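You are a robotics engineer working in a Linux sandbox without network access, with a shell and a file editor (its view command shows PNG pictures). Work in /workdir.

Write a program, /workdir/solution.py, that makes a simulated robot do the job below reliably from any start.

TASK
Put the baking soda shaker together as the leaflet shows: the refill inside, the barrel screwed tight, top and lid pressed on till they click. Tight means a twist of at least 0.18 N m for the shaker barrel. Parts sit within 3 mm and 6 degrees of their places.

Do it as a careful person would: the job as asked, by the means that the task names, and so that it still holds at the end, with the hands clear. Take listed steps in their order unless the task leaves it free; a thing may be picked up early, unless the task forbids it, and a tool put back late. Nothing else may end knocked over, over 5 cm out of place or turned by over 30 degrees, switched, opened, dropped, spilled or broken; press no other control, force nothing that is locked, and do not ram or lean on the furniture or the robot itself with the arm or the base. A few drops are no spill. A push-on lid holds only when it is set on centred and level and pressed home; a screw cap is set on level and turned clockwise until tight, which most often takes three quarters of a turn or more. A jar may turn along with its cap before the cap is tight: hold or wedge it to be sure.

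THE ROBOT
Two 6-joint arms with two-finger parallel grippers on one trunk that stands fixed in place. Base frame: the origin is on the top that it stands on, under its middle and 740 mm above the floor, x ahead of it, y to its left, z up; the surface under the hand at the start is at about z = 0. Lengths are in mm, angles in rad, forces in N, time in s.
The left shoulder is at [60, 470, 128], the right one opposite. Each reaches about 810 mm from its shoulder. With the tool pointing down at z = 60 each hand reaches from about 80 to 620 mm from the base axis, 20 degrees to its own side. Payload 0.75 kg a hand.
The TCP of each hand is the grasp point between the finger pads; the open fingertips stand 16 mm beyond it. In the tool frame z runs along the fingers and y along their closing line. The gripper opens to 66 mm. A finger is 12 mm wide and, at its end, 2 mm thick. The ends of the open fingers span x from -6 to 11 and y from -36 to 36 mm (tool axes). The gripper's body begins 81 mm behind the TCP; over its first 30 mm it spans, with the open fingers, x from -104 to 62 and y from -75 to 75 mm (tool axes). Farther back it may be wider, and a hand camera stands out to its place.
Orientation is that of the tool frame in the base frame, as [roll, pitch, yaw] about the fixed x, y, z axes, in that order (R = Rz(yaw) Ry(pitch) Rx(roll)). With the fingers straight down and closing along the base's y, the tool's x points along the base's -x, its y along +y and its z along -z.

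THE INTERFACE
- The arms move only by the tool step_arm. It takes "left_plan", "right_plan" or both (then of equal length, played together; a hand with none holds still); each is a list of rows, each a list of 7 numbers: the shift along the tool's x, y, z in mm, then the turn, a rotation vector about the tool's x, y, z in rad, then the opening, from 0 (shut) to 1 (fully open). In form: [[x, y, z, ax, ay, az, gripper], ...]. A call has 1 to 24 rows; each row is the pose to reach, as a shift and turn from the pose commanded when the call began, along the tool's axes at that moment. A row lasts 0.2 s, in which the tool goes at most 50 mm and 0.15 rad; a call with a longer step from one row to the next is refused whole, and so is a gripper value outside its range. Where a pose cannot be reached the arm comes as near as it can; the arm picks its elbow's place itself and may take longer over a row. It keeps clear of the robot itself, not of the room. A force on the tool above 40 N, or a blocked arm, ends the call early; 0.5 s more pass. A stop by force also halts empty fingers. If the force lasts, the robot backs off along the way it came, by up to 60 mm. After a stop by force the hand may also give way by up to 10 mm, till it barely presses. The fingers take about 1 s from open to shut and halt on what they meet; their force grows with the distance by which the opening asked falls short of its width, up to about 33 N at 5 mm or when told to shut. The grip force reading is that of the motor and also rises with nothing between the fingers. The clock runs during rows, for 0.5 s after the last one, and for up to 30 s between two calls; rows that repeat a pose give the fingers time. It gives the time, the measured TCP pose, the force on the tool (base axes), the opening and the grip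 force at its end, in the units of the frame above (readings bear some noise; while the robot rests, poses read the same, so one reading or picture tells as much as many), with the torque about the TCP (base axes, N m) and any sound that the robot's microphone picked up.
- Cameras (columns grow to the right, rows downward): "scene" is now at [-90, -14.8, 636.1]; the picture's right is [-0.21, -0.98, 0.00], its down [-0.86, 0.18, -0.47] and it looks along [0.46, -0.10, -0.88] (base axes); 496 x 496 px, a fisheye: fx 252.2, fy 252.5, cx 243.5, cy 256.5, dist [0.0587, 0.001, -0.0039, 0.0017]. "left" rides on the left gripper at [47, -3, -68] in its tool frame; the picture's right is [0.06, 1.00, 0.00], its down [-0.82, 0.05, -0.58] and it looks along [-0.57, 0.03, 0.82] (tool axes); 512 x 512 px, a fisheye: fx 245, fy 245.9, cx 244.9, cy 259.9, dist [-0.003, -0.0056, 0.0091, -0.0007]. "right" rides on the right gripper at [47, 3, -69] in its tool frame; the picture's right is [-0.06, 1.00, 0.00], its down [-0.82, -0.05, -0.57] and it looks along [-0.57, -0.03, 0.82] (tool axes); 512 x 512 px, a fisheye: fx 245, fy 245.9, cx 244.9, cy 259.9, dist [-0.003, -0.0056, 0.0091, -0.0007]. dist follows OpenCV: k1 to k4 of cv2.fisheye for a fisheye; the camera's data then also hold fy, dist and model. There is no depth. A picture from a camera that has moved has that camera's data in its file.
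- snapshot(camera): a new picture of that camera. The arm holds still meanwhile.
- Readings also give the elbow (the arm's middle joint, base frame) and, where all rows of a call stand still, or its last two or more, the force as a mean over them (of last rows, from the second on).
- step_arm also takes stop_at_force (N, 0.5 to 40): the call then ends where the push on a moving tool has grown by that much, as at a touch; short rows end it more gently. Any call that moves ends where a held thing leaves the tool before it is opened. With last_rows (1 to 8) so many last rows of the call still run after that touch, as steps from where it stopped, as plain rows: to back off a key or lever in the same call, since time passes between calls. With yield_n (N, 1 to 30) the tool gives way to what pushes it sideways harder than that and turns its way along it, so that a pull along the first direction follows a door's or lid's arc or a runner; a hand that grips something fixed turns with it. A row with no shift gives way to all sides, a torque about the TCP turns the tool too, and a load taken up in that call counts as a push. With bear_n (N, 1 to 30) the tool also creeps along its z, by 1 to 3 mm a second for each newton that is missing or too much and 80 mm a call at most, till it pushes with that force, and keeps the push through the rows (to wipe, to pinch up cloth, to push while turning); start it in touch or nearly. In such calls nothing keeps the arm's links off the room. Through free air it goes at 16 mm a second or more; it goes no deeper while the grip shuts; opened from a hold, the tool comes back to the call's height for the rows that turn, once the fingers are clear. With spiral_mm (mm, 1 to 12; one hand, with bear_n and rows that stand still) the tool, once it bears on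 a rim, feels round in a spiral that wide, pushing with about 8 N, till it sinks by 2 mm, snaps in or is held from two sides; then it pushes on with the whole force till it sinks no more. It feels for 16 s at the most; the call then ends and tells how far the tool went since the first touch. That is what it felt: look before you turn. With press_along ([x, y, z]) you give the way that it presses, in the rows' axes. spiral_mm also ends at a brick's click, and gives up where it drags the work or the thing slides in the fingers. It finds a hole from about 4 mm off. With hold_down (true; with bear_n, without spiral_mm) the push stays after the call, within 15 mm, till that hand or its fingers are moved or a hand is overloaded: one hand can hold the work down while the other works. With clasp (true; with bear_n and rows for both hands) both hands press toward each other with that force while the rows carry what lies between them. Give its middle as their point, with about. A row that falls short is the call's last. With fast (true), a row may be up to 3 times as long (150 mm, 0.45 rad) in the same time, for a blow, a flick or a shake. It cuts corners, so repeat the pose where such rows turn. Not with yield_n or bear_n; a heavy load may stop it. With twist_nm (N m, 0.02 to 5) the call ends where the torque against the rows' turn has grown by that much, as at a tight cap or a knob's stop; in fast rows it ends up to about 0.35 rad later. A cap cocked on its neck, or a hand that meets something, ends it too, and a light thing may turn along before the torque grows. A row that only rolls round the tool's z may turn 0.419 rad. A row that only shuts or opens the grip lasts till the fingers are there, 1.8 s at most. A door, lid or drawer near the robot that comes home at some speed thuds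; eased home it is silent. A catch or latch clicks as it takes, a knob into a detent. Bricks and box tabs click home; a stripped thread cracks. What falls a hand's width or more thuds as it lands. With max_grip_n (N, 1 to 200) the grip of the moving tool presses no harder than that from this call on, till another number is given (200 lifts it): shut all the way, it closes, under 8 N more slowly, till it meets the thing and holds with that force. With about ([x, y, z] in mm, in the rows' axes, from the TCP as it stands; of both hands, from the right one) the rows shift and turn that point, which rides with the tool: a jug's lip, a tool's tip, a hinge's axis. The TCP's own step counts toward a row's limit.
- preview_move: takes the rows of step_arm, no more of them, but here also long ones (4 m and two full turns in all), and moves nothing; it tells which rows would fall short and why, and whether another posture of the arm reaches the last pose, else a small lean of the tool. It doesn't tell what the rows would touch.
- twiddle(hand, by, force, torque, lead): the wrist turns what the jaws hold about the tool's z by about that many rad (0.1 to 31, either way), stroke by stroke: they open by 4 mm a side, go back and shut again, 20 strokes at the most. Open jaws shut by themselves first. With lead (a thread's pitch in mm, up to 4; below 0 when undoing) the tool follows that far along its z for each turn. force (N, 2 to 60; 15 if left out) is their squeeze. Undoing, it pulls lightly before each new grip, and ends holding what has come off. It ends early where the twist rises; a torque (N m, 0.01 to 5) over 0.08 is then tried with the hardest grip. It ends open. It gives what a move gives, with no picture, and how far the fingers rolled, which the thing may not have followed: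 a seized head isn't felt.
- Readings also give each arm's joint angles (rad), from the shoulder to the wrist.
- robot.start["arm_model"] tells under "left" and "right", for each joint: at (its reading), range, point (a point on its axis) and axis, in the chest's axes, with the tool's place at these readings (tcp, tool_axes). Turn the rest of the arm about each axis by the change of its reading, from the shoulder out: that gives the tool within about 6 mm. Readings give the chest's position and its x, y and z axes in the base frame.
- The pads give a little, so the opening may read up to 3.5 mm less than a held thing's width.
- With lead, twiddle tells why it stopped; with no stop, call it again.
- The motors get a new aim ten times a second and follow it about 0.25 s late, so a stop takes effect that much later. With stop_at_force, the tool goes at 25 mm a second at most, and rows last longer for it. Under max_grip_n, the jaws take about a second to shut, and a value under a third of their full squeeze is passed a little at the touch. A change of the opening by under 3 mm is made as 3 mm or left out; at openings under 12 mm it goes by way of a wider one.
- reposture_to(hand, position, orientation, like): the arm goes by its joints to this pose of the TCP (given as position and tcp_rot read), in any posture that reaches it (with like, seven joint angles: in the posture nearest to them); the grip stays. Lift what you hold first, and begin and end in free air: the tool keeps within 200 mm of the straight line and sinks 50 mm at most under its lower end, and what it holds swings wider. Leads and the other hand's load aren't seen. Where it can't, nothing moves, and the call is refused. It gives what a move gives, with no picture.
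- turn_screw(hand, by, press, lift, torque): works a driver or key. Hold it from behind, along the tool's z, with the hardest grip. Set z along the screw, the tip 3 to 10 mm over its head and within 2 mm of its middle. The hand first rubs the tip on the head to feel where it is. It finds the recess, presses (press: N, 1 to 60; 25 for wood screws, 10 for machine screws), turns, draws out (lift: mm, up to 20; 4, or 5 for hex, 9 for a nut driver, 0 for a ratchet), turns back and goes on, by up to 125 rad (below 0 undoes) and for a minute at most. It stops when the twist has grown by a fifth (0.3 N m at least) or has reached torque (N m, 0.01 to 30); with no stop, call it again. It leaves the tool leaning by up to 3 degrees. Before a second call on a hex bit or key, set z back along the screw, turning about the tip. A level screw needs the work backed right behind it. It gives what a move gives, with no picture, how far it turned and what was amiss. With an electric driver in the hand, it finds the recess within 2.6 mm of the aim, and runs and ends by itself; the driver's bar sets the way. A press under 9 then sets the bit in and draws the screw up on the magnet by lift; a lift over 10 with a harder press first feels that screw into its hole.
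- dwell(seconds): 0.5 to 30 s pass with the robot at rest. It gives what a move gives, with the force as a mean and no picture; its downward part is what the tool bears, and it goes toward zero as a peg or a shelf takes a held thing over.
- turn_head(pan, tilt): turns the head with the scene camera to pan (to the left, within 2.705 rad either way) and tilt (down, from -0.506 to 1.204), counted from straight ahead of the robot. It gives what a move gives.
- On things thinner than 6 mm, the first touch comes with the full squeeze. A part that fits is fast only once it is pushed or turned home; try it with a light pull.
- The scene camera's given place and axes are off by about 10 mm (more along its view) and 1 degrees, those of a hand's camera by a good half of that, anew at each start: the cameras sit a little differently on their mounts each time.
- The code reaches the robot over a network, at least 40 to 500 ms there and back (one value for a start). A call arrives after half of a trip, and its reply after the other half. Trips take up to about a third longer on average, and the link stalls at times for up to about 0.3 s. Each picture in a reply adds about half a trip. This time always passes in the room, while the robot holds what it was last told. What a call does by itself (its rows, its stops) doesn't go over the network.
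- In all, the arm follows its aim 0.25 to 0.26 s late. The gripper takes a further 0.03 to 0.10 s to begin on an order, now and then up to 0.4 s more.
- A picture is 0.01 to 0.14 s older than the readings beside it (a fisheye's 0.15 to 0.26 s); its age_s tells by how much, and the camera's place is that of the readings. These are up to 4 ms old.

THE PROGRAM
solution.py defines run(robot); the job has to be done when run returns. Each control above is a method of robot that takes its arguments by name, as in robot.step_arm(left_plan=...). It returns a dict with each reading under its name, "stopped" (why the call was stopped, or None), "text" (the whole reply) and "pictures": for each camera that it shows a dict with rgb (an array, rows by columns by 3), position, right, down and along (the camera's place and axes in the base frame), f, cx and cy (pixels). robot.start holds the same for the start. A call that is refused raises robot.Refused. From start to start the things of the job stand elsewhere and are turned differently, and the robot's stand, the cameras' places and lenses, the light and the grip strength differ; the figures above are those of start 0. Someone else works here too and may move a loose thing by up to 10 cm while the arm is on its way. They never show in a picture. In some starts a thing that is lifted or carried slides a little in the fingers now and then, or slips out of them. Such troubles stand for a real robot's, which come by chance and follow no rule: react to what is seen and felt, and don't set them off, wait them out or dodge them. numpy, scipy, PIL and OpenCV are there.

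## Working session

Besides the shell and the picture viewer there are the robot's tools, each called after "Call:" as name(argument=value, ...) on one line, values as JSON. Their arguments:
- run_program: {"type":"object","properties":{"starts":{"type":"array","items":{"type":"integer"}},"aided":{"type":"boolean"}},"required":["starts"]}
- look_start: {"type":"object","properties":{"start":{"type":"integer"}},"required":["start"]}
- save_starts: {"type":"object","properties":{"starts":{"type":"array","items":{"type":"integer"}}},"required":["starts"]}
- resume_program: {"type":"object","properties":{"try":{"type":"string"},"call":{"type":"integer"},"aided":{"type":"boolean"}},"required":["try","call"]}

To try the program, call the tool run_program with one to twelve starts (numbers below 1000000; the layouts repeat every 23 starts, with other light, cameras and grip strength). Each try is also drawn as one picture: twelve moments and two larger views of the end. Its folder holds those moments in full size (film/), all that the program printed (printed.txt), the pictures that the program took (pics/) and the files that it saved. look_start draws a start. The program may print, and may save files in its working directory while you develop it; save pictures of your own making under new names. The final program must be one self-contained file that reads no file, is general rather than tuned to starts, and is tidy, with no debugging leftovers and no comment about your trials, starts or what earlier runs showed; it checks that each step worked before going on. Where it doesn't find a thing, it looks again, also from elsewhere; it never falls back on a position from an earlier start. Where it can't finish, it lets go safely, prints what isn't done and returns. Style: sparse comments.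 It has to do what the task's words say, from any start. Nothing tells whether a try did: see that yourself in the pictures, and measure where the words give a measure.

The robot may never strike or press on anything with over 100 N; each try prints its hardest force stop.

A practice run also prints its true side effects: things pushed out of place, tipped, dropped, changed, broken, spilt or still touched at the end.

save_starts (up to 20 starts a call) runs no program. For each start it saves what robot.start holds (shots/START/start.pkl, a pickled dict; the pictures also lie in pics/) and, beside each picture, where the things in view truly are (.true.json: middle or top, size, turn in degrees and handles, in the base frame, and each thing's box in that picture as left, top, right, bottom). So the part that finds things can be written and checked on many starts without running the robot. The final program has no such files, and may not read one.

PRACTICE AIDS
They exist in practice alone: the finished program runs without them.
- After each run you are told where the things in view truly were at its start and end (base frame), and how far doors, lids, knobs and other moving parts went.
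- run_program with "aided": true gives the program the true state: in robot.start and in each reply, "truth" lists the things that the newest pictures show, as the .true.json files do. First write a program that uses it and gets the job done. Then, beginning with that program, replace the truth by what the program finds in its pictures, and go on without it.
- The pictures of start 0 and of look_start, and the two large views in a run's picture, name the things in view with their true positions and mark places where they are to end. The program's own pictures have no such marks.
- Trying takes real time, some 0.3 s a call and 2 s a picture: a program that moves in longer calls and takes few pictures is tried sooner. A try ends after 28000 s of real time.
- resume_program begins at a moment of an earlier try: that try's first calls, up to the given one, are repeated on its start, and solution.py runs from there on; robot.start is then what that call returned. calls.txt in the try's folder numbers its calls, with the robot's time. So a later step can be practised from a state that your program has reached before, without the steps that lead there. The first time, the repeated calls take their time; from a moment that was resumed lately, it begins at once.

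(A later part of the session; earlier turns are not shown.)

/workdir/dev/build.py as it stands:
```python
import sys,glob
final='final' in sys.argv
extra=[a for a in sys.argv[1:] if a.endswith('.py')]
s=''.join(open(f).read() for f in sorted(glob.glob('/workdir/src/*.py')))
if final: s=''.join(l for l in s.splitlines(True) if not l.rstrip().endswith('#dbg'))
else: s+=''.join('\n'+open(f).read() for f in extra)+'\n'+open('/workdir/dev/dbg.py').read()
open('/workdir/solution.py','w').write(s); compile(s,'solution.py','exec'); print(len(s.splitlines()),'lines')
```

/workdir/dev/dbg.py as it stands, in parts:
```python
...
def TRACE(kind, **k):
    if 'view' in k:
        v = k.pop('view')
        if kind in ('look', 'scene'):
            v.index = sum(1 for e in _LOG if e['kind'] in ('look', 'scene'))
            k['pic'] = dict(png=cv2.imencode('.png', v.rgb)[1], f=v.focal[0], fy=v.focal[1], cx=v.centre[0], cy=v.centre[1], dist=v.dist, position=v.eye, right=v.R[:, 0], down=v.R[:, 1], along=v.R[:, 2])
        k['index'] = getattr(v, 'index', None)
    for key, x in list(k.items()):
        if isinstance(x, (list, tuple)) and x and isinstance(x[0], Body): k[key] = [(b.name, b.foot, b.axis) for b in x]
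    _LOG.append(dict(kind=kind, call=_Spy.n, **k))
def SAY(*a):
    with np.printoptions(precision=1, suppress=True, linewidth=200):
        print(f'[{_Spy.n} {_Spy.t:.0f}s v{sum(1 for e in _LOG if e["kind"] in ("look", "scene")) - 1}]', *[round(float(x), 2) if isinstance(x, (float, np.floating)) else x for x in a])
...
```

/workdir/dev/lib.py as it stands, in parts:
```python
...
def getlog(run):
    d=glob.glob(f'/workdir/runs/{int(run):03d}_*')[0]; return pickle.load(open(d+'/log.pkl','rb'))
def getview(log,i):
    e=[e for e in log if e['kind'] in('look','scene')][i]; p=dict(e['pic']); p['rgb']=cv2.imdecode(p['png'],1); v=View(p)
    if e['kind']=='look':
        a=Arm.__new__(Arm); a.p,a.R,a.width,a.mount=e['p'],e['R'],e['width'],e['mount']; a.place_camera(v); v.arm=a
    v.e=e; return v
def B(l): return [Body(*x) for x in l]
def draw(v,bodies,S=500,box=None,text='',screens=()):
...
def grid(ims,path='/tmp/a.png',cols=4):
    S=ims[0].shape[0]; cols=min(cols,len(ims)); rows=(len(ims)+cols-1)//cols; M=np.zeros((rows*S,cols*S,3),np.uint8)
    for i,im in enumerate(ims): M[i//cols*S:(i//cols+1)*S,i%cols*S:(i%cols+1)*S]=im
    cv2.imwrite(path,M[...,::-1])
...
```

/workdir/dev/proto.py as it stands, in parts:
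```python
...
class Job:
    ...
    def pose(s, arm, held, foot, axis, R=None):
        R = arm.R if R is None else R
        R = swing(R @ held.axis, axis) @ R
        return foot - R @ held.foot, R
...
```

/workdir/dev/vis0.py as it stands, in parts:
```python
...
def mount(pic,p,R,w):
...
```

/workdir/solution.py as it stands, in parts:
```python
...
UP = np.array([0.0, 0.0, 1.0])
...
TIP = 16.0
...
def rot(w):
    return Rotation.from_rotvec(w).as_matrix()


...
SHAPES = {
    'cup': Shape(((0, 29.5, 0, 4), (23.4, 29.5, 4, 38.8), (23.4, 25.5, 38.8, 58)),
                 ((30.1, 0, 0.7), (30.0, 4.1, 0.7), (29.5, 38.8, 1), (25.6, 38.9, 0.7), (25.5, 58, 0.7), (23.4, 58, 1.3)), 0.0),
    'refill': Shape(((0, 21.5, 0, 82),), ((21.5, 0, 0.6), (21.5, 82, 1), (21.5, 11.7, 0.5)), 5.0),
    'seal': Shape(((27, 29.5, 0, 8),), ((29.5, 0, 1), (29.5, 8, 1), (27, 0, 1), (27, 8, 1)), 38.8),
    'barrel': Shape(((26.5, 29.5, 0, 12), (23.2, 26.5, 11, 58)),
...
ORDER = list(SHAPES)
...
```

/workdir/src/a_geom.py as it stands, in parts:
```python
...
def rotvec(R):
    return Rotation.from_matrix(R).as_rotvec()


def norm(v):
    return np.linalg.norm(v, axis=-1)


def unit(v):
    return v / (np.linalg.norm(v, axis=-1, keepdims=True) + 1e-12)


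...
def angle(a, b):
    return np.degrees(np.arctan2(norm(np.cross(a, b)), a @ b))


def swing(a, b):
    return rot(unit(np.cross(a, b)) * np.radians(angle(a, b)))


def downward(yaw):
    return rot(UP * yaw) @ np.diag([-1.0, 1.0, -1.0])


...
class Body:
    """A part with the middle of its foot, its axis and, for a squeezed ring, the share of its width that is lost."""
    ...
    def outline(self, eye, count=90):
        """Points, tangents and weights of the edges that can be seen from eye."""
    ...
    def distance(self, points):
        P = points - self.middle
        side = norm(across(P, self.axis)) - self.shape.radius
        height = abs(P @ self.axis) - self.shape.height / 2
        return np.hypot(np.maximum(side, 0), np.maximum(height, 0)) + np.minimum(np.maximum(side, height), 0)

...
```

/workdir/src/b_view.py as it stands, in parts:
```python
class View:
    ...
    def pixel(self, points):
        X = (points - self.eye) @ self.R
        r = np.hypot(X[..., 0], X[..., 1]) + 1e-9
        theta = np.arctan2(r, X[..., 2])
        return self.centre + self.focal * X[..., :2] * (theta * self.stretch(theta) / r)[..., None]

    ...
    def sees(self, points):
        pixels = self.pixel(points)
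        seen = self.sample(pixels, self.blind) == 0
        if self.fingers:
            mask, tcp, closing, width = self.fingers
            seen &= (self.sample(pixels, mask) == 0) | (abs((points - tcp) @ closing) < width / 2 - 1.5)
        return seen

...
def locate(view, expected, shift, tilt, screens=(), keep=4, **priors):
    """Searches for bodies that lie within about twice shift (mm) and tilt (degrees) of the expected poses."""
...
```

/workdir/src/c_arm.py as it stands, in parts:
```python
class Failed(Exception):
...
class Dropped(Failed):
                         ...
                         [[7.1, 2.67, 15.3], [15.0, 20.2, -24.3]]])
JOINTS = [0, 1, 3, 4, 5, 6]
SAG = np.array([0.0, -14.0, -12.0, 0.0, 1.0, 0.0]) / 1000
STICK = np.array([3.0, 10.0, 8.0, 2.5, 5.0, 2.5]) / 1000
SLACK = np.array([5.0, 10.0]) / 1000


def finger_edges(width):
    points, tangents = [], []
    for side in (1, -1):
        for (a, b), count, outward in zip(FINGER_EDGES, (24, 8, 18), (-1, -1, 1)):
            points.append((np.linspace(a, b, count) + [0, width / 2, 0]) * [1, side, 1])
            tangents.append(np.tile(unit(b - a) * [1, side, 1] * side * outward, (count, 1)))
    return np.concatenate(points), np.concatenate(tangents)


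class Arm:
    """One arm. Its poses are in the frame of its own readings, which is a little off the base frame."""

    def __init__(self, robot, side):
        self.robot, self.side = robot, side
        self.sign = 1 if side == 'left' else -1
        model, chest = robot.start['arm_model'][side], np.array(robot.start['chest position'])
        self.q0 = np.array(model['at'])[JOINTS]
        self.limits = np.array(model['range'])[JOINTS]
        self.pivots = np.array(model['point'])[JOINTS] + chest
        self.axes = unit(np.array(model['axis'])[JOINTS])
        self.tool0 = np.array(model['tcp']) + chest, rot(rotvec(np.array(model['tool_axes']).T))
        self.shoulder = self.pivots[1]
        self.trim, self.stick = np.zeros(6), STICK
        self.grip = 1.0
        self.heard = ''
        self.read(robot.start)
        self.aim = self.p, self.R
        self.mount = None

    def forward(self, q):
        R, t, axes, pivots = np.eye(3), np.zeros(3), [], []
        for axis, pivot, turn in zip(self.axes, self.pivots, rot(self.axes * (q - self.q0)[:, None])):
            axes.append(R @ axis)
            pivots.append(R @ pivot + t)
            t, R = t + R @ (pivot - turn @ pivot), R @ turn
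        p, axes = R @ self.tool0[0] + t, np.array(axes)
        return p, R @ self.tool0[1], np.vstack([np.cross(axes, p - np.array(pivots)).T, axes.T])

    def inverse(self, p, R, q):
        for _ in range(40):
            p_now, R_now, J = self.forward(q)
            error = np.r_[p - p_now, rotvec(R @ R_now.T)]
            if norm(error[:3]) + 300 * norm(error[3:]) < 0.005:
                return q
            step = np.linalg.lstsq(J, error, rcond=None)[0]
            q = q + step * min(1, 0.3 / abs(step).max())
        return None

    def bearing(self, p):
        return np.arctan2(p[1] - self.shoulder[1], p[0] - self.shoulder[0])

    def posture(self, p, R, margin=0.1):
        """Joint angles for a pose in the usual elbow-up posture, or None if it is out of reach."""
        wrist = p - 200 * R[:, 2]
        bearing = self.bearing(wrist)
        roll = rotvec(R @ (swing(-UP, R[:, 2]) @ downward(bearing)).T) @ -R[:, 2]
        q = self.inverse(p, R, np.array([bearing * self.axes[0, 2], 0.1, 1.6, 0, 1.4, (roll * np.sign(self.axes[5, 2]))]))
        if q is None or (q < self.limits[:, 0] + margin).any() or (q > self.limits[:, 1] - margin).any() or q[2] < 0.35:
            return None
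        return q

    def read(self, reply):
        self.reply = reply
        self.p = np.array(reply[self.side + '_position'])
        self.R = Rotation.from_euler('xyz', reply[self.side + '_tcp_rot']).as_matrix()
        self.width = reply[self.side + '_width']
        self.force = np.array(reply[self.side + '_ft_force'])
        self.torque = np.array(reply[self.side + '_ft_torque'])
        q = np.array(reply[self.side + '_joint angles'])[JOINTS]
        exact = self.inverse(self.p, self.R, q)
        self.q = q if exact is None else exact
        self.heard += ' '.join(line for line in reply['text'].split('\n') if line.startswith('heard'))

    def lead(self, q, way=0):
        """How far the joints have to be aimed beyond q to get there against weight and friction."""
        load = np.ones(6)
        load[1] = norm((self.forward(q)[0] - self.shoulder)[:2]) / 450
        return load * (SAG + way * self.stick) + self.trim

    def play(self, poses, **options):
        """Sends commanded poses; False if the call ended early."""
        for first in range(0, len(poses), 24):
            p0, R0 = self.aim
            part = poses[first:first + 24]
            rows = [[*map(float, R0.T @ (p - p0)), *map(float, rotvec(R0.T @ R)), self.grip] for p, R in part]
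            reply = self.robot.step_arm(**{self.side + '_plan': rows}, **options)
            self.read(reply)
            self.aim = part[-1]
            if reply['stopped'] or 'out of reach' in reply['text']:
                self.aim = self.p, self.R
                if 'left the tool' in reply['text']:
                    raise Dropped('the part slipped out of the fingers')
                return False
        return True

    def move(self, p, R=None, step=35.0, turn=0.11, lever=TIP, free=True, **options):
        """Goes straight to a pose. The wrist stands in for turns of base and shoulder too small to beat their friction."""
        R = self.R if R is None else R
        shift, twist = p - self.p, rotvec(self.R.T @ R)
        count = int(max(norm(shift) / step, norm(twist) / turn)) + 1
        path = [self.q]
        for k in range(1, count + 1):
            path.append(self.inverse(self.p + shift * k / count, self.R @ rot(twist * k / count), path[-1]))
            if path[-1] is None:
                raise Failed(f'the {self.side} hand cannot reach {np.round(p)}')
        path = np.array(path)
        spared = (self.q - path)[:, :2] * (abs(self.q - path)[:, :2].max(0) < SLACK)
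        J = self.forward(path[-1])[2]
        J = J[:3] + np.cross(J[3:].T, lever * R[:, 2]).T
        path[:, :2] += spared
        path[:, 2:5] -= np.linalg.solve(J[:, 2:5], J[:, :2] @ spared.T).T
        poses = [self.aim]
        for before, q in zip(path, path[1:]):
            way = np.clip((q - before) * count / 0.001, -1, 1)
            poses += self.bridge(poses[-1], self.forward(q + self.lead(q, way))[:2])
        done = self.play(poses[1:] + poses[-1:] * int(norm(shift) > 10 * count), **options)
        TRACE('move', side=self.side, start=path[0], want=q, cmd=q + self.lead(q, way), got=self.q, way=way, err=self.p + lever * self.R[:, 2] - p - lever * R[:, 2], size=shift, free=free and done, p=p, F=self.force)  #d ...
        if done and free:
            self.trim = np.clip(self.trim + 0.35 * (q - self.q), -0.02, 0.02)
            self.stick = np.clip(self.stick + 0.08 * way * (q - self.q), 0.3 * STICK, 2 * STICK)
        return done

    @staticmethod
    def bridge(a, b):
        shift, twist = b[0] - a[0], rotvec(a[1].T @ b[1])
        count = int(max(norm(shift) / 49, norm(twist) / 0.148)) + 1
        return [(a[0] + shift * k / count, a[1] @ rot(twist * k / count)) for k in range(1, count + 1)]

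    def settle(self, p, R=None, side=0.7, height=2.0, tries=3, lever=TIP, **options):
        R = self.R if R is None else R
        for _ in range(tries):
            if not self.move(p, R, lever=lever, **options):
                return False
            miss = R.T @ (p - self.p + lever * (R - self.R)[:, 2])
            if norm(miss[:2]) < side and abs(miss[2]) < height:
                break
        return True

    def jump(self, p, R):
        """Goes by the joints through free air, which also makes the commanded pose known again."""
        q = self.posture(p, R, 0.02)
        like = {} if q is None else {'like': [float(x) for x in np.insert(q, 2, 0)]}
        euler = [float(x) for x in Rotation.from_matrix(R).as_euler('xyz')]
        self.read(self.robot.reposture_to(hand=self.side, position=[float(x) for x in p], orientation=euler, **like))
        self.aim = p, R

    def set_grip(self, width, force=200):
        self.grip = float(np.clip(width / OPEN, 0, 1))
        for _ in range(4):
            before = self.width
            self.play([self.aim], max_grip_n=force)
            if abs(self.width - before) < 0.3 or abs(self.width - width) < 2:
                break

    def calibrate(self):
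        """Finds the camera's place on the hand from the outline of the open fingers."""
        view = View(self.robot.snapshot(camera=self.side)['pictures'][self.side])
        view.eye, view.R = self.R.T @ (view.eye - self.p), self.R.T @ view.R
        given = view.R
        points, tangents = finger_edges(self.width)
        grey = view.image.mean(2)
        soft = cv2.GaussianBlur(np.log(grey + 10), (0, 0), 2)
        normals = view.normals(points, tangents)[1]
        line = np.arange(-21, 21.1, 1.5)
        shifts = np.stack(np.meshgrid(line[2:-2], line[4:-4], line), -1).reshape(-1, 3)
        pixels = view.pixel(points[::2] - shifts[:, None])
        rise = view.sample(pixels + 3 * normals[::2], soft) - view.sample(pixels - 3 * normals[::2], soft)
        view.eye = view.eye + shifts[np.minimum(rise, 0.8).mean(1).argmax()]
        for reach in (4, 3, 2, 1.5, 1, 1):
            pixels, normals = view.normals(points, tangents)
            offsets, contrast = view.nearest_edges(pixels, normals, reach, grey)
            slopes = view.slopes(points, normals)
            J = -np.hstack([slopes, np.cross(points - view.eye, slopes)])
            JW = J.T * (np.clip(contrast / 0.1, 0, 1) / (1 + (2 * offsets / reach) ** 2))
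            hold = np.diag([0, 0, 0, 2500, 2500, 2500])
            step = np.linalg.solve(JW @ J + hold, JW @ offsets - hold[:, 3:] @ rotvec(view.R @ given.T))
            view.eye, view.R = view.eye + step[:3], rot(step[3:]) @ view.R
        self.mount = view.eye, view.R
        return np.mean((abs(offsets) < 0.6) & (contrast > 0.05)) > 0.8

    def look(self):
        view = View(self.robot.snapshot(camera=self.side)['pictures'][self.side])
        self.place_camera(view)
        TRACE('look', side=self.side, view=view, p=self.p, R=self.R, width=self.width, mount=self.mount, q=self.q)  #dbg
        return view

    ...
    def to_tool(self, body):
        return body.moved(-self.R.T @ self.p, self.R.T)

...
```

```bash
cd /workdir && python3 - <<'E'
s=open('src/c_arm.py').read()
a=s.index('JOINTS = ['); b=s.index('def finger_edges')
s=s[:a]+'''JOINTS = [0, 1, 3, 4, 5, 6]
SAG = np.array([0.0, -14.0, -12.0, 0.0, 1.0, 0.0]) / 1000
STICK = np.array([3.0, 10.0, 8.0, 2.5, 5.0, 2.5]) / 1000
SLACK = np.array([5.0, 10.0]) / 1000
STIFFNESS = 300e3
# Likely errors of an arm's readings: six joint offsets, shift and tilt of the tool, shift of the base.
ERRORS = np.array([0.01, 0.03, 0.03, 0.05, 0.05, 0.05, 2.0, 2.0, 0.01, 0.01, 20.0, 20.0, 2.0])
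NOMINAL = np.zeros(len(ERRORS))


'''+s[b:]
a=s.index('class Arm:'); b=s.index('    def set_grip(')
s=s[:a]+'''class Arm:
    """One arm, with a model of its joints that is corrected by what its camera sees."""

    def __init__(self, robot, side):
        self.robot, self.side = robot, side
        self.sign = 1 if side == 'left' else -1
        model, chest = robot.start['arm_model'][side], np.array(robot.start['chest position'])
        self.q0 = np.array(model['at'])[JOINTS]
        self.limits = np.array(model['range'])[JOINTS]
        self.pivots = np.array(model['point'])[JOINTS] + chest
        self.axes = unit(np.array(model['axis'])[JOINTS])
        self.tool0 = np.array(model['tcp']) + chest, rot(rotvec(np.array(model['tool_axes']).T))
        self.shoulder = self.pivots[1]
        self.errors, self.trim, self.stick = NOMINAL, np.zeros(6), STICK
        self.grip = 1.0
        self.heard = ''
        self.mount = None
        self.read(robot.start)
        self.aim = self.reading

    def forward(self, q, errors=None):
        errors = self.errors if errors is None else errors
        R, t, axes, pivots = np.eye(3), errors[10:], [], []
        for axis, pivot, turn in zip(self.axes, self.pivots, rot(self.axes * (q + errors[:6] - self.q0)[:, None])):
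            axes.append(R @ axis)
            pivots.append(R @ pivot + t)
            t, R = t + R @ (pivot - turn @ pivot), R @ turn
        p, R, axes = R @ self.tool0[0] + t, R @ self.tool0[1], np.array(axes)
        p = p + R[:, :2] @ errors[6:8]
        return p, R @ rot([*errors[8:10], 0]), np.vstack([np.cross(axes, p - np.array(pivots)).T, axes.T])

    def inverse(self, p, R, q, errors=None):
        for _ in range(30):
            p_now, R_now, J = self.forward(q, errors)
            miss = np.r_[p - p_now, rotvec(R @ R_now.T)]
            if norm(miss[:3]) + 300 * norm(miss[3:]) < 0.005:
                return q
            step = np.linalg.lstsq(J, miss, rcond=None)[0]
            q = q + step * min(1, 0.3 / abs(step).max())
        return None

    def bearing(self, p):
        return np.arctan2(p[1] - self.shoulder[1], p[0] - self.shoulder[0])

    def allows(self, q, margin=0.1):
        return q is not None and (abs(q - self.limits.mean(1)) < np.ptp(self.limits, axis=1) / 2 - margin).all() \\
            and q[2] > 0.3 + margin and q[4] > 0.2 + margin

    def posture(self, p, R, margin=0.15):
        """Joint angles for a pose in the usual elbow-up posture, or None if it is out of reach."""
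        bearing = self.bearing(p - 200 * R[:, 2])
        roll = rotvec(R @ (swing(-UP, R[:, 2]) @ downward(bearing)).T) @ -R[:, 2]
        q = self.inverse(p, R, np.array([bearing * self.axes[0, 2], 0.1, 1.6, 0, 1.4, roll * np.sign(self.axes[5, 2])]))
        return q if self.allows(q, margin) else None

    def read(self, reply):
        self.reply = reply
        self.reading = np.array(reply[self.side + '_position']), Rotation.from_euler('xyz', reply[self.side + '_tcp_rot']).as_matrix()
        self.width = reply[self.side + '_width']
        self.force = np.array(reply[self.side + '_ft_force'])
        self.torque = np.array(reply[self.side + '_ft_torque'])
        q = np.array(reply[self.side + '_joint angles'])[JOINTS]
        exact = self.inverse(*self.reading, q, NOMINAL)
        self.q = q if exact is None else exact
        self.p, self.R, _ = self.forward(self.q)
        self.heard += ' '.join(line for line in reply['text'].split('\\n') if line.startswith('heard'))

    def lead(self, q, way=0, push=0):
        """The commanded pose that brings the joints to q against weight and friction, pushing down with push."""
        p, _, J = self.forward(q)
        load = np.ones(6)
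        load[1] = norm((p - self.shoulder)[:2]) / 450
        return self.forward(q + load * (SAG + way * self.stick) + self.trim - push * J[2] / STIFFNESS, NOMINAL)[:2]

    def play(self, poses, **options):
        """Sends commanded poses; False if the call ended early."""
        for first in range(0, len(poses), 24):
            p0, R0 = self.aim
            part = poses[first:first + 24]
            rows = [[*map(float, R0.T @ (p - p0)), *map(float, rotvec(R0.T @ R)), self.grip] for p, R in part]
            reply = self.robot.step_arm(**{self.side + '_plan': rows}, **options)
            self.read(reply)
            self.aim = part[-1]
            if reply['stopped'] or 'out of reach' in reply['text']:
                self.aim = self.reading
                if 'left the tool' in reply['text']:
                    raise Dropped('it slipped out of the fingers')
                return False
        return True

    def follow(self, path, pushes=0, rest=0, **options):
        """Plays a path of joint angles that begins at the present ones."""
        poses = [self.aim]
        ways = np.clip(np.diff(path, axis=0) * (len(path) - 1) / 0.001, -1, 1)
        for q, way, push in zip(path[1:], ways, np.broadcast_to(pushes, len(ways))):
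            (p0, R0), (p, R) = poses[-1], self.lead(q, way, push)
            shift, twist = p - p0, rotvec(R0.T @ R)
            count = int(max(norm(shift) / 49, norm(twist) / 0.148)) + 1
            poses += [(p0 + shift * k / count, R0 @ rot(twist * k / count)) for k in range(1, count + 1)]
        done = self.play(poses[1:] + poses[-1:] * rest, **options)
        TRACE('move', side=self.side, start=path[0], want=path[-1], got=self.q, way=way, push=push, err=self.p - self.forward(path[-1])[0], F=self.force)  #dbg
        return done

    def line(self, p, R, step=35.0, start=None, goal=None):
        """Joint angles along a straight line; given those at its end, the tool turns as the joints would turn it."""
        path = [self.q if start is None else start]
        p0, R0, _ = self.forward(path[0])
        twist = rotvec(R0.T @ R)
        turn = norm(twist) if goal is None else max(norm(twist), abs(goal - path[0])[[3, 5]].max())
        count = int(max(norm(p - p0) / step, turn / 0.11)) + 1
        for share in np.arange(1, count + 1) / count:
            R = R0 @ rot(twist * share) if goal is None else self.forward(path[0] + (goal - path[0]) * share)[1]
            path.append(self.inverse(p0 + (p - p0) * share, R, path[-1]))
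            if not self.allows(path[-1], 0.0):
                return None
        return np.array(path)

    def move(self, p, R=None, step=35.0, lever=TIP, free=True):
        """Goes straight to a pose. The wrist stands in for turns of base and shoulder too small to beat their friction."""
        R = self.R if R is None else R
        path = self.line(p, R, step)
        if path is None:
            raise Failed(f'the {self.side} hand cannot reach {np.round(p)}')
        spared = (self.q - path)[:, :2] * (abs(self.q - path)[:, :2].max(0) < SLACK)
        J = self.forward(path[-1])[2]
        J = J[:3] + np.cross(J[3:].T, lever * R[:, 2]).T
        path[:, :2] += spared
        path[:, 2:5] -= np.linalg.solve(J[:, 2:5], J[:, :2] @ spared.T).T
        if not self.follow(path, rest=int(norm(p - self.p) > 10 * (len(path) - 1))):
            raise Failed(f'the {self.side} hand was stopped')
        if free:
            miss = path[-1] - self.q
            self.trim = np.clip(self.trim + 0.35 * miss, -0.02, 0.02)
            self.stick = np.clip(self.stick + 0.08 * np.sign(path[-1] - path[-2]) * miss, 0.3 * STICK, 2 * STICK)

    def settle(self, p, R, side=0.7, height=2.0, tries=3, lever=TIP, **options):
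        for _ in range(tries):
            self.move(p, R, lever=lever, **options)
            miss = R.T @ (p - self.p + lever * (R - self.R)[:, 2])
            if norm(miss[:2]) < side and abs(miss[2]) < height:
                break

    def jump(self, q):
        """Goes by the joints through free air, which also makes the commanded pose known again."""
        p, R = self.lead(q)
        euler = Rotation.from_matrix(R).as_euler('xyz')
        self.read(self.robot.reposture_to(hand=self.side, position=p.tolist(), orientation=euler.tolist(), like=np.insert(q, 2, 0).tolist()))
        self.aim = p, R

    def tune(self, sightings, body):
        """Fits the errors of the readings to views of a body, each as joint angles and its pose in the tool frame."""
        def misses(x):
            rows = [x]
            for q, seen in sightings:
                p, R, _ = self.forward(q, x * ERRORS)
                rows += [(p + R @ seen.top - body.top) / [0.3, 0.3, 0.6], (R @ seen.axis - body.axis)[:2] / 0.012]
            return np.concatenate(rows)
        result = least_squares(misses, self.errors / ERRORS, loss='soft_l1', f_scale=1.5)
        self.errors = result.x * ERRORS
        self.p, self.R, _ = self.forward(self.q)
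        SAY('tune', self.side, self.errors * np.where(ERRORS < 1, 1000, 1), '\\n', result.fun[len(ERRORS):].reshape(-1, 5).T)  #dbg
        return np.percentile(abs(result.fun), 80) < 3

'''+s[b:]
s=s.replace("""mount=self.mount, q=self.q)""","""mount=self.mount, q=self.q, errors=self.errors)""")
open('src/c_arm.py','w').write(s)
E
cat > dev/e6.py <<'E'
NAMES={'shaker cup':'cup','baking soda refill':'refill','shaker seal':'seal','grip band':'band','lump sieve':'sieve','shaker barrel':'barrel','sprinkler top':'top','shaker lid':'lid','shaker board':'board','shaker leaflet':'leaflet'}
LONG={b:a for a,b in NAMES.items()}
def run(robot):
    arms=[Arm(robot,s) for s in('left','right')]
    for arm in arms:
        SAY('cal',arm.calibrate(),arm.mount[0]); arm.jump(arm.posture(np.array([300,470*arm.sign,230.]),downward(0.)))
    robot.turn_head(pan=0,tilt=1.2); robot.snapshot(camera='scene')
    def tb(n):
        t=robot.truth[LONG[n]]; return Body(n,np.array(t['centre'])-UP*SHAPES[n].height/2,UP),t['tilt']
    def go(arm,p,R):
        q=arm.posture(p,R)
        if q is None: return False
        z=max(p[2],135)
        if arm.p[2]<z: arm.move(np.r_[arm.p[:2],z])
        path=arm.line(np.r_[p[:2],z],R,goal=q)
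        if path is None: return False
        arm.follow(path); arm.move(p,R); return True
    for arm in arms:
        mine=sorted([n for n in ORDER if tb(n)[0].foot[1]*arm.sign>=0 and tb(n)[1]<2],key=lambda n:n not in('cup','sieve'))
        for k,n in enumerate(mine):
            body=tb(n)[0]; S=[]; est=body
            for roll,back,side,up in [(0,0,0,30),(0,0,0,8),(0,0,0,75),(0,45,35,30),(0,45,-35,30),(0,80,0,10),(0,80,0,-25),(1.7,0,0,15),(-1.7,0,0,15),(1.7,-50,0,45)]:
                R=downward(arm.bearing(body.foot)+roll); p=est.top+UP*(TIP+up)+R[:,0]*back+R[:,1]*side; p[2]=max(p[2],45)
                others=[tb(m)[0] for m in ORDER]
                t=np.linspace(0,97,12); H=np.array([[x,s*y,TIP-a] for a in t for x in(-6-.32*a,11+.15*a) for y in(34,min(36+.45*a,75)) for s in(1,-1)]+[[x,y,-81] for x in np.linspace(-104,62,12) for y in np.linspace(-75,75,11)]+[[x,y,-52] for x in(28,52,76) for y in(-25,0,25)])@R.T+p
                if min(b.distance(H).min() for b in others if b.name!=n)<18 or norm(H[:,:2]).min()<60 or not go(arm,p,R): continue
                v=arm.look(); f=locate(v,[est],10 if not S else 4,4)
                TRACE('prof',view=v,name=n,true=tb(n)[0].foot,bodies=f.bodies,q=arm.q,side=arm.side,pose=(roll,back,side,up))
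                SAY(n,(roll,back,side,up),f.matches[0],f.body.top-body.top,np.degrees(f.body.axis[:2]))
                if f.matches[0]>0.4:
                    S.append((arm.q,arm.to_tool(f.body)))
                    if len(S)==1: est=f.body
            if k==0: arm.tune(S,body)
        go(arm,np.array([300,470*arm.sign,230.]),downward(0.))
E
python3 dev/build.py dev/e6.py; python3 - <<'E'
import json
for s in range(23):
    T=json.load(open(f'/workdir/shots/{s}/pics/000_scene.true.json'))['things']
    print(s,' '.join(f"{t['name'].split()[-1]}({t['centre'][0]:.0f},{t['centre'][1]:.0f}{'' if t['tilt']<2 else ' t%d'%t['tilt']})" for t in T if t['name'].split()[-1] not in('leaflet',)))
E
```

```text
697 lines
0 cup(171,228) refill(218,-161) seal(297,363) band(147,-49 t12) sieve(314,83) barrel(130,107) top(225,-271) lid(142,-140 t11)
1 cup(321,-17) refill(215,-13) seal(332,158) band(267,-166) sieve(322,-361) barrel(147,170 t13) top(19,-189) lid(107,-14) board(370,-70)
2 cup(146,59 t12) refill(210,314) seal(197,150) band(268,39) sieve(160,-163 t23) barrel(302,147) top(248,-339) lid(306,-118) board(370,30)
3 cup(167,25) refill(201,297) seal(289,154) band(312,-413 t17) sieve(299,-84) barrel(192,148) top(203,-320) lid(269,-229) board(354,-6)
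4 cup(303,27) refill(169,335) seal(310,398) band(286,-215) sieve(185,-293) barrel(66,146) top(309,-126) lid(158,-206) board(362,37)
5 cup(305,149) refill(102,130 t90) seal(248,264) band(207,44) sieve(145,-95 t13) barrel(331,491) top(303,-279 t15) lid(193,-180) board(370,130)
6 cup(317,341) refill(270,241) seal(191,348) band(217,12) sieve(293,-354) barrel(152,254 t17) top(206,-259) lid(189,-160) board(367,42)
7 cup(148,-104 t13) refill(290,-80) seal(231,382) band(47,-100) sieve(155,20 t18) barrel(272,289) top(284,-241) lid(258,-351) board(370,30)
8 cup(286,-11) refill(236,195) seal(238,300) band(204,-402) sieve(119,-165) barrel(139,81 t10) top(319,-413) lid(161,-51 t20) board(370,-70)
9 cup(171,-265) refill(268,97) seal(224,321) band(264,9) sieve(49,-122) barrel(106,-32) top(314,-101) lid(160,58 t19)
10 cup(276,-10) refill(168,-16) seal(312,119) band(175,-325) sieve(248,-146) barrel(213,206) top(155,-100 t15) lid(317,-387) board(368,-62)
11 cup(120,55) refill(210,279) seal(317,63) band(304,-135) sieve(253,-381) barrel(275,-48) top(224,-277) lid(118,-170) board(370,-20)
12 cup(314,41) refill(96,162 t90) seal(326,458) band(154,-15 t14) sieve(306,-46) barrel(207,360) top(283,-257) lid(169,-108) board(370,80)
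13 cup(137,156 t10) refill(215,370) seal(251,240) band(112,55) sieve(156,-179 t20) barrel(150,260 t14) top(211,-293) lid(299,-3) board(370,30)
14 cup(140,-233 t11) refill(303,105) seal(306,300) band(275,-363) sieve(190,50) barrel(150,143 t14) top(249,-243) lid(252,-104) board(370,30)
15 cup(224,-26) refill(164,124) seal(233,221) band(129,-95 t11) sieve(289,81) barrel(117,48) top(303,-375) lid(185,-312) board(356,8)
16 cup(220,-106) refill(318,-165) seal(239,242) band(230,-200) sieve(20,-143) barrel(152,153 t15) top(263,-291) lid(177,45) board(370,-70)
17 cup(297,128) refill(201,96) seal(207,324) band(218,-153) sieve(40,-102) barrel(311,405) top(293,-356) lid(139,-66 t14) board(358,10)
18 cup(222,163) refill(168,19) seal(313,143) band(284,-58) sieve(302,-148) barrel(146,246 t15) top(304,-329) lid(53,-125) board(360,38)
19 cup(254,125) refill(256,251) seal(306,396) band(280,0) sieve(197,-228) barrel(218,374) top(298,-173) lid(109,76) board(357,84)
20 cup(172,140) refill(89,265 t90) seal(311,191) band(250,27) sieve(309,-159) barrel(254,344) top(285,-310) lid(158,55 t18) board(370,30)
21 cup(153,47 t16) refill(289,354) seal(103,169) band(212,-82) sieve(309,151) barrel(257,263) top(178,-212) lid(319,-199) board(370,30)
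22 cup(310,-209) refill(15,157) seal(269,186) band(199,-343) sieve(310,-110) barrel(296,25) top(145,-186 t11) lid(147,2 t13) board(370,-20)
```

Call:
run_program(starts=[19,4], aided=true)

```text
start 19: the program ran to its end; ended at 171 s after 116 calls; force stops 0; side effects: none; picture: runs/014_start19/film.png
truly, at the start (base frame, mm): shaker cup middle [254.0, 125.0, 38.0], turned 15.0 degrees; baking soda refill middle [256.0, 251.0, 50.0], turned 135.0 degrees; shaker seal middle [306.0, 396.0, 13.0], turned -92.0 degrees; grip band middle [280.0, 0.0, 23.0], turned -22.0 degrees; lump sieve middle [197.0, -228.0, 17.0], turned 31.0 degrees; shaker barrel middle [218.0, 374.0, 38.0], turned -32.0 degrees; sprinkler top middle [298.0, -173.0, 25.0], turned 11.0 degrees; shaker lid middle [109.0, 76.0, 6.0], turned -167.0 degrees; shaker board middle [357.0, 84.0, 5.0], turned -92.0 degrees; shaker leaflet middle [677.0, 80.0, 133.0], turned -90.0 degrees
truly, at the end (base frame, mm): shaker cup middle [254.0, 125.0, 38.0], turned 15.0 degrees; baking soda refill middle [256.0, 251.0, 50.0], turned 135.0 degrees; shaker seal middle [275.0, 450.0, 13.0], turned -90.0 degrees; grip band middle [280.0, 0.0, 23.0], turned -22.0 degrees; lump sieve middle [197.0, -228.0, 17.0], turned 31.0 degrees; shaker barrel middle [218.0, 374.0, 38.0], turned -32.0 degrees; sprinkler top middle [298.0, -173.0, 25.0], turned 11.0 degrees; shaker lid middle [109.0, 76.0, 6.0], turned -167.0 degrees; shaker board middle [357.0, 84.0, 5.0], turned -92.0 degrees
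]
[38 56s v7] tune left [ -0.3  -4.1   8.1  60.4 -50.7  59.3   0.9  -0.6  -6.1  12.3  -0.9   7.1   2.2] 
 [[ 0.1  0.7 -0.8  0.5  3.1 -2.2 -1.   0.3]
 [ 1.1  0.1  0.6 -0.6 -2.3 -1.7  1.5  0.3]
 [-0.2  0.2 -1.2 -0.1 -3.5  1.9 -0.   1.4]
 [-0.9 -0.3  0.9  0.5 -2.7 -5.2  0.   0.8]
 [ 1.   1.4 -0.6  0.3  0.9 -4.5  0.1  0.7]]
[42 63s v8] refill (0, 0, 0, 30) 0.64 [ 2.2 -1.  -3.3] [ 1.2 -2.1]
[45 66s v9] refill (0, 0, 0, 8) 0.66 [ 3.8 -1.8 -4.4] [1.4 0.3]
[49 70s v10] refill (0, 0, 0, 75) 0.75 [ 1.9 -0.6 -4.4] [ 0.4 -1.1]
[52 73s v11] refill (0, 45, 35, 30) 0.69 [ 1.7 -1.4 -1.5] [ 0.3 -2.5]
[56 77s v12] refill (0, 45, -35, 30) 0.62 [ 5.2 -1.5 -4.7] [ 1.5 -0.1]
[60 80s v13] refill (0, 80, 0, 10) 0.63 [ 1.8 -0.6 -0.9] [ 1.2 -2.1]
[64 87s v14] refill (1.7, 0, 0, 15) 0.67 [ 2.7  0.9 -2.4] [0.9 0.8]
[69 98s v15] refill (-1.7, 0, 0, 15) 0.76 [ 0.2 -0.6 -4.2] [-0.2 -0.6]
[74 108s v16] refill (1.7, -50, 0, 45) 0.88 [ 1.5 -0.7 -1.9] [ 3.3 -8.3]
[77 114s v17] seal (0, 0, 0, 30) 0.48 [-11.9  25.3  -0.1] [ -3.2 -12.9]
[81 119s v18] seal (0, 0, 0, 75) 0.21 [-16.7  37.2 -11.5] [  0.8 -16.9]
[85 123s v19] seal (0, 45, 35, 30) 0.26 [-15.   35.5  -8.7] [ -4.4 -18. ]
[89 131s v20] seal (-1.7, 0, 0, 15) 0.2 [-17.6  34.9  -6.6] [ -1.8 -22.4]
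[94 142s v21] seal (1.7, -50, 0, 45) 0.15 [-18.4  35.2   3.4] [ -0.8 -15.4]
[98 150s v22] barrel (0, 0, 0, 30) 0.69 [4.1 0.3 0.4] [ 0.6 -0.6]
[102 154s v23] barrel (0, 0, 0, 8) 0.59 [3.9 0.5 0.4] [ 0.5 -0.6]
[106 158s v24] barrel (0, 0, 0, 75) 0.82 [ 3.5  0.4 -0. ] [ 0.8 -0.4]
[109 162s v25] barrel (0, 45, 35, 30) 0.71 [ 3.8 -0.1 -0. ] [ 0.  -0.6]
[113 166s v26] barrel (0, 45, -35, 30) 0.72 [3.3 0.5 0.6] [ 0.2 -0.2]
[116 171s v26]   < step_arm ["left hand out of reach, approached as far as the arm can: row 2 (row 2: the arm would meet the robot's body; short by 12.0 mm and 0.0 rad)"]
Traceback (most recent call last):
  File "solution.py", line 694, in run
    try: _run(_Spy(robot))
         ~~~~^^^^^^^^^^^^^
  File "solution.py", line 652, in run
    if min(b.distance(H).min() for b in others if b.name!=n)<18 or norm(H[:,:2]).min()<60 or not go(arm,p,R): continue
                                                                                                 ~~^^^^^^^^^
  File "solution.py", line 643, in go
    arm.follow(path); arm.move(p,R); return True
                      ~~~~~~~~^^^^^
  File "solution.py", line 536, in move
    raise Failed(f'the {self.side} hand was stopped')
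<run_path>.Failed: the left hand was stopped

real 115 cpu 12

start 4: the program ran to its end; ended at 92 s after 71 calls; force stops 0; side effects: none; picture: runs/014_start4/film.png
truly, at the start (base frame, mm): shaker cup middle [303.0, 27.0, 38.0], turned 103.0 degrees; baking soda refill middle [169.0, 335.0, 50.0], turned -80.0 degrees; shaker seal middle [310.0, 398.0, 13.0], turned -132.0 degrees; grip band middle [286.0, -215.0, 23.0], turned -22.0 degrees; lump sieve middle [185.0, -293.0, 17.0], turned -16.0 degrees; shaker barrel middle [66.0, 146.0, 29.0], turned 170.0 degrees; sprinkler top middle [309.0, -126.0, 25.0], turned -76.0 degrees; shaker lid middle [158.0, -206.0, 15.0], turned 34.0 degrees; shaker board middle [362.0, 37.0, 5.0], turned -91.0 degrees; shaker leaflet middle [680.0, 29.0, 133.0], turned -91.0 degrees
truly, at the end (base frame, mm): shaker cup middle [303.0, 27.0, 38.0], turned 103.0 degrees; baking soda refill middle [169.0, 335.0, 50.0], turned -80.0 degrees; shaker seal middle [310.0, 398.0, 13.0], turned -132.0 degrees; grip band middle [286.0, -215.0, 23.0], turned -22.0 degrees; lump sieve middle [185.0, -293.0, 17.0], turned -16.0 degrees; shaker barrel middle [66.0, 146.0, 29.0], turned 170.0 degrees; sprinkler top middle [309.0, -126.0, 25.0], turned -76.0 degrees; shaker lid middle [158.0, -206.0, 15.0], turned 34.0 degrees; shaker board middle [362.0, 37.0, 5.0], turned -91.0 degrees
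[1 0s v-1] cal True [ 39.   -4.  -62.2]
[3 2s v-1] cal True [ 48.4   5.5 -69.6]
[9 11s v0] cup (0, 0, 0, 30) 0.71 [-4.2 -6.9  0.6] [-0.2  2.9]
[13 15s v1] cup (0, 0, 0, 8) 0.69 [-3.8 -6.2  0.2] [-0.6  3.3]
[17 19s v2] cup (0, 0, 0, 75) 0.85 [-4.1 -9.1 -0.3] [0.3 2.2]
[20 22s v3] cup (0, 45, 35, 30) 0.61 [-5.7 -7.4  2. ] [0.2 4.4]
[24 26s v4] cup (0, 45, -35, 30) 0.65 [-5.6 -9.8  0.4] [0.  2.9]
[28 30s v5] cup (0, 80, 0, 10) 0.59 [-7.3 -7.6  3.3] [-0.6  3.3]
[32 35s v6] cup (0, 80, 0, -25) 0.63 [-6.7 -6.5  3.3] [-0.4  3.3]
[36 43s v7] cup (1.7, 0, 0, 15) 0.61 [-2.9 -4.4 -0.4] [0.3 0.9]
[41 54s v8] cup (-1.7, 0, 0, 15) 0.71 [-5.8 -5.9  0.2] [1.  2.9]
[46 64s v9] cup (1.7, -50, 0, 45) 0.76 [-4.2 -3.3  2.1] [0.5 1.9]
[46 64s v9] tune left [  0.    4.1   0.8 -29.9  29.   58.4   1.1   0.4   8.5  10.    1.8  -4.2   1.9] 
 [[-0.2 -0.3 -0.3  0.3  0.7 -0.9  0.   0.8  0.1 -0.3]
 [ 0.3  0.1  0.7 -1.5 -0.1  1.1 -0.5  0.4 -0.5 -0.2]
 [ 0.6  0.3 -0.6 -1.2 -0.7  0.3  0.1 -0.8  0.2  1.5]
 [-0.3 -1.   0.5  0.5 -0.2 -0.8 -0.5 -0.3 -0.   0.2]
 [ 0.2  0.9 -0.8  2.5  0.4  0.8  0.9 -1.2 -0.3  0.1]]
[50 71s v10] refill (0, 0, 0, 30) 0.71 [-2.4 -2.4 -3.1] [-0.4 -1.3]
[53 74s v11] refill (0, 0, 0, 8) 0.67 [-1.9 -2.3 -2.5] [-0.8 -1.3]
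[57 77s v12] refill (0, 0, 0, 75) 0.76 [-2.3 -2.4 -4.5] [ 1.2 -2.2]
[60 80s v13] refill (0, 45, 35, 30) 0.7 [-1.2 -5.2 -5.5] [1.2 0.2]
[64 84s v14] refill (0, 45, -35, 30) 0.68 [-0.9 -2.7 -1.8] [ 1.9 -1.6]
[68 88s v15] refill (0, 80, 0, 10) 0.64 [-1.7 -1.7 -0.5] [ 1.7 -1.7]
[71 92s v15]   < step_arm ["left hand out of reach, approached as far as the arm can: row 2 (row 2: the arm would meet the robot's body; short by 27.0 mm and 0.0 rad)"]
Traceback (most recent call last):
  File "solution.py", line 694, in run
    try: _run(_Spy(robot))
         ~~~~^^^^^^^^^^^^^
  File "solution.py", line 652, in run
    if min(b.distance(H).min() for b in others if b.name!=n)<18 or norm(H[:,:2]).min()<60 or not go(arm,p,R): continue
                                                                                                 ~~^^^^^^^^^
  File "solution.py", line 643, in go
    arm.follow(path); arm.move(p,R); return True
                      ~~~~~~~~^^^^^
  File "solution.py", line 536, in move
    raise Failed(f'the {self.side} hand was stopped')
<run_path>.Failed: the left hand was stopped

real 64 cpu 8
```

```bash
cd /workdir && python3 - <<'E'
s=open('dev/e6.py').read()
s=s.replace("norm(H[:,:2]).min()<60 or not go","norm(H[:,:2]).min()<60 or norm((H-arm.shoulder)[:,:2]).min()<65 or not go")
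s=s.replace("            body=tb(n)[0]; S=[]; est=body\n","            robot.snapshot(camera='scene'); body=tb(n)[0]; S=[]; est=body\n")
s=s.replace("                TRACE('prof'","                if norm(tb(n)[0].foot-body.foot)>3: body=est=tb(n)[0]; continue\n                TRACE('prof'")
s=s.replace("SAY(n,(roll","0 and SAY(n,(roll")
open('dev/e6.py','w').write(s)
E
python3 dev/build.py dev/e6.py
```

```text
698 lines
```

Call:
run_program(starts=[19,4,11], aided=true)

```text
start 19: the program ran to its end; ended at 466 s after 304 calls; force stops 0; side effects: none; picture: runs/015_start19/film.png
truly, at the start (base frame, mm): shaker cup middle [254.0, 125.0, 38.0], turned 15.0 degrees; baking soda refill middle [256.0, 251.0, 50.0], turned 135.0 degrees; shaker seal middle [306.0, 396.0, 13.0], turned -92.0 degrees; grip band middle [280.0, 0.0, 23.0], turned -22.0 degrees; lump sieve middle [197.0, -228.0, 17.0], turned 31.0 degrees; shaker barrel middle [218.0, 374.0, 38.0], turned -32.0 degrees; sprinkler top middle [298.0, -173.0, 25.0], turned 11.0 degrees; shaker lid middle [109.0, 76.0, 6.0], turned -167.0 degrees; shaker board middle [357.0, 84.0, 5.0], turned -92.0 degrees; shaker leaflet middle [677.0, 80.0, 133.0], turned -90.0 degrees
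truly, at the end (base frame, mm): shaker cup middle [254.0, 125.0, 38.0], turned 15.0 degrees; baking soda refill middle [324.0, 180.0, 50.0], turned 137.0 degrees; shaker seal middle [306.0, 396.0, 13.0], turned -92.0 degrees; grip band middle [280.0, 0.0, 23.0], turned -22.0 degrees; lump sieve middle [197.0, -228.0, 17.0], turned 31.0 degrees; shaker barrel middle [218.0, 374.0, 38.0], turned -32.0 degrees; sprinkler top middle [298.0, -173.0, 25.0], turned 11.0 degrees; shaker lid middle [109.0, 76.0, 6.0], turned -167.0 degrees
[1 0s v-1] cal True [ 47.7  -4.  -78.7]
[3 2s v-1] cal True [ 52.3  10.2 -76.4]
[39 56s v7] tune left [  0.4   7.1  23.9  58.3 -70.1  58.1   1.   -0.4  -4.   10.4  -0.3   5.5  10.7] 
 [[ 1.   1.2 -3.9  0.1  3.3 -3.7 -1.3  0.5]
 [-0.3  1.1  4.9 -1.2 -1.9 -0.9  1.4 -0.2]
 [-0.6 -0.4  1.7 -0.5 -2.3  0.7 -0.5  1.3]
 [-0.8 -0.1 -4.3  0.5 -2.3 -5.6  0.   1.3]
 [ 0.6  0.9  8.1 -0.3  1.2 -5.6  0.1  0.6]]
[219 332s v49] tune right [ -0.3  -7.4  -1.7  30.4  15.1 -25.1   2.2  -0.1  -7.   -3.4   3.9  -3.4   0.2] 
 [[-0.3  0.4 -0.9  2.1  0.  -0.2  0.1  0.3 -0.3 -0.4]
 [-0.6  0.1  0.6  0.5 -1.6  1.2 -0.   0.8  0.  -1.3]
 [ 0.3  1.  -1.4 -0.8  1.1  0.4  0.9  0.  -0.4 -1.4]
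 [ 0.8  0.3 -1.7 -1.1  0.1 -1.  -1.1  0.   0.8 -1.9]
 [ 1.3  0.7  0.   0.   0.9  0.1  0.3  0.7 -0.9 -2.8]]
real 271 cpu 28

start 4: the program ran to its end; ended at 439 s after 288 calls; force stops 0; side effects: none; picture: runs/015_start4/film.png
truly, at the start (base frame, mm): shaker cup middle [303.0, 27.0, 38.0], turned 103.0 degrees; baking soda refill middle [169.0, 335.0, 50.0], turned -80.0 degrees; shaker seal middle [310.0, 398.0, 13.0], turned -132.0 degrees; grip band middle [286.0, -215.0, 23.0], turned -22.0 degrees; lump sieve middle [185.0, -293.0, 17.0], turned -16.0 degrees; shaker barrel middle [66.0, 146.0, 29.0], turned 170.0 degrees; sprinkler top middle [309.0, -126.0, 25.0], turned -76.0 degrees; shaker lid middle [158.0, -206.0, 15.0], turned 34.0 degrees; shaker board middle [362.0, 37.0, 5.0], turned -91.0 degrees; shaker leaflet middle [680.0, 29.0, 133.0], turned -91.0 degrees
truly, at the end (base frame, mm): shaker cup middle [252.0, 47.0, 38.0], turned 107.0 degrees; baking soda refill middle [169.0, 335.0, 50.0], turned -80.0 degrees; shaker seal middle [310.0, 398.0, 13.0], turned -132.0 degrees; grip band middle [286.0, -215.0, 23.0], turned -22.0 degrees; lump sieve middle [185.0, -293.0, 17.0], turned -16.0 degrees; shaker barrel middle [66.0, 146.0, 29.0], turned 170.0 degrees; sprinkler top middle [309.0, -126.0, 25.0], turned -76.0 degrees; shaker lid middle [158.0, -206.0, 15.0], turned 34.0 degrees
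[1 0s v-1] cal True [ 39.   -4.  -62.2]
[3 2s v-1] cal True [ 48.4   5.5 -69.6]
[47 64s v9] tune left [  0.8   1.7   3.4 -40.3  27.6  69.8   0.5   0.6  12.1  17.   -0.9  -5.    1.6] 
 [[-0.8 -0.3  0.3  0.6  0.3 -0.5 -0.9  2.3 -0.1]
 [-0.4 -0.1 -1.  -0.5  0.3 -0.4  1.7  0.9  0. ]
 [ 0.3 -0.5 -1.  -0.3 -0.3 -0.4  0.   1.2  1. ]
 [-0.7  0.3  1.4 -0.8 -0.2 -0.8 -1.7  5.3  0.1]
 [ 1.1 -1.   0.2 -0.4  0.4  0.8 -0.8  1.8  1.2]]
[175 266s v38] tune right [ -0.   -7.9  -0.2 -41.9   9.8 -28.7   2.1  -0.3  -7.3  -0.2  -0.9   2.9   0. ] 
 [[ 1.   0.1  0.1 -0.3 -1.3 -0.8  0.6  0.4]
 [ 0.5  0.4  0.1 -0.7 -1.5  2.1  0.2 -0.9]
 [ 0.2 -0.2 -1.6  1.1  2.1 -0.7  0.4 -0.9]
 [ 0.7 -0.5 -0.3  0.1  0.5  1.2  0.5 -3.5]
 [ 0.1 -0.4  0.8  0.3  0.4  0.  -1.4 -2.9]]
real 257 cpu 26

start 11: the program ran to its end; ended at 509 s after 299 calls; force stops 0; side effects: none; picture: runs/015_start11/film.png
truly, at the start (base frame, mm): shaker cup middle [120.0, 55.0, 29.0], turned -51.0 degrees; baking soda refill middle [210.0, 279.0, 50.0], turned 94.0 degrees; shaker seal middle [317.0, 63.0, 13.0], turned 27.0 degrees; grip band middle [304.0, -135.0, 23.0], turned 85.0 degrees; lump sieve middle [253.0, -381.0, 17.0], turned 77.0 degrees; shaker barrel middle [275.0, -48.0, 38.0], turned -80.0 degrees; sprinkler top middle [224.0, -277.0, 25.0], turned 133.0 degrees; shaker lid middle [118.0, -170.0, 6.0], turned 156.0 degrees; shaker board middle [370.0, -20.0, 5.0], turned -90.0 degrees; shaker leaflet middle [677.0, -20.0, 133.0], turned -90.0 degrees
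truly, at the end (base frame, mm): shaker cup middle [120.0, 55.0, 29.0], turned -51.0 degrees; baking soda refill middle [210.0, 279.0, 50.0], turned 94.0 degrees; shaker seal middle [317.0, 63.0, 13.0], turned 27.0 degrees; grip band middle [304.0, -135.0, 23.0], turned 85.0 degrees; lump sieve middle [253.0, -381.0, 17.0], turned 77.0 degrees; shaker barrel middle [275.0, -48.0, 38.0], turned -80.0 degrees; sprinkler top middle [224.0, -277.0, 25.0], turned 133.0 degrees; shaker lid middle [118.0, -170.0, 6.0], turned 156.0 degrees
[1 0s v-1] cal True [ 44.2  -0.2 -71.6]
[3 4s v-1] cal True [ 51.5   6.2 -73. ]
[18 27s v2] tune left [ -0.2   0.6 -20.6  48.6  49.4 -59.3   1.4  -0.7  -0.4  10.7   6.9  -0.4   0.1] 
 [[-0.   0.  -0. ]
 [-0.1  0.2 -0.1]
 [ 0.   4.3 -5. ]
 [ 0.  -0.9  7.7]
 [ 0.2 -2.5  3.7]]
[137 231s v30] tune right [ -0.5  -4.4  -9.7  18.3 -14.4  31.4   2.    0.1  -2.2   0.5  -6.   -2.6  -0.8] 
 [[ 1.6  0.1  0.1  0.1 -3.7  0.2  0.2 -0.3]
 [ 0.4 -0.2  0.9 -0.6 -0.9  0.8  0.1 -0.5]
 [-0.2  0.5 -1.3  0.   2.2 -0.4  0.3 -0.5]
 [ 1.1  1.3 -1.5 -1.1  0.2  0.4  1.6 -4.2]
 [-0.8  0.5  3.4 -0.6  0.9  0.2 -1.  -0.7]]
real 285 cpu 26
```

```bash
cd /workdir && python3 - <<'E'
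s=open('dev/lib.py').read()
s=s.replace("""    d=glob.glob(f'/workdir/runs/{int(run):03d}_*')[0]; return pickle.load(open(d+'/log.pkl','rb'))""","""    run,_,st=str(run).partition('.')
    if (run,st) not in _logs: _logs[run,st]=pickle.load(open(glob.glob(f'/workdir/runs/{int(run):03d}_start{st or "*"}')[0]+'/log.pkl','rb'))
    return _logs[run,st]
_logs={}""")
s=s.replace("def B(l): return [Body(*x) for x in l]","def B(l): return [Body(*x) for x in l]")
open('dev/lib.py','w').write(s)
s=open('dev/dbg.py').read()
s=s.replace("(b.name, b.foot, b.axis) for b in x","(b.name, b.foot, b.axis, b.squeeze) for b in x")
open('dev/dbg.py','w').write(s)
E
cat > /tmp/z2.py <<'E'
import sys; sys.path.insert(0,'/workdir/dev')
from lib import *
ims=[]
for n in ORDER:
    c=[]
    for run in ('15.19','15.4','15.11'):
        log=getlog(run)
        for e in log:
            if e['kind']=='prof' and e['name']==n:
                lk=[x for x in log if x['kind']=='look'][e['index']]; eye=lk['pic']['position']; b=B(e['bodies'])[0]
                c.append((angle(eye-b.middle,UP)-0.1*norm(eye-b.middle),run,e['index'],b))
    c.sort(key=lambda x:-x[0]); print(n,len(c),c[0][:3])
    _,run,i,b=c[0]; v=getview(getlog(run),i)
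    P=v.pixel(b.outline(v.eye)[0]); mid=(P.min(0)+P.max(0))/2; h=int((P.max(0)-P.min(0)).max()/2+10); box=(int(mid[0])-h,int(mid[1])-h,2*h)
    ims.append(draw(v,[],480,box,f'{run} {i}'))
grid(ims,cols=4)
E
python3 /tmp/z2.py
```

```text
cup 20 (np.float64(42.21164352287196), '15.4', 6)
refill 25 (np.float64(33.802078883486324), '15.11', 9)
seal 22 (np.float64(33.89116035875578), '15.11', 18)
barrel 24 (np.float64(41.45775903127768), '15.4', 27)
band 35 (np.float64(38.00970329709009), '15.19', 56)
sieve 26 (np.float64(34.490151898352266), '15.19', 46)
top 27 (np.float64(38.6259355983269), '15.11', 54)
lid 20 (np.float64(31.602763381780374), '15.11', 64)
```

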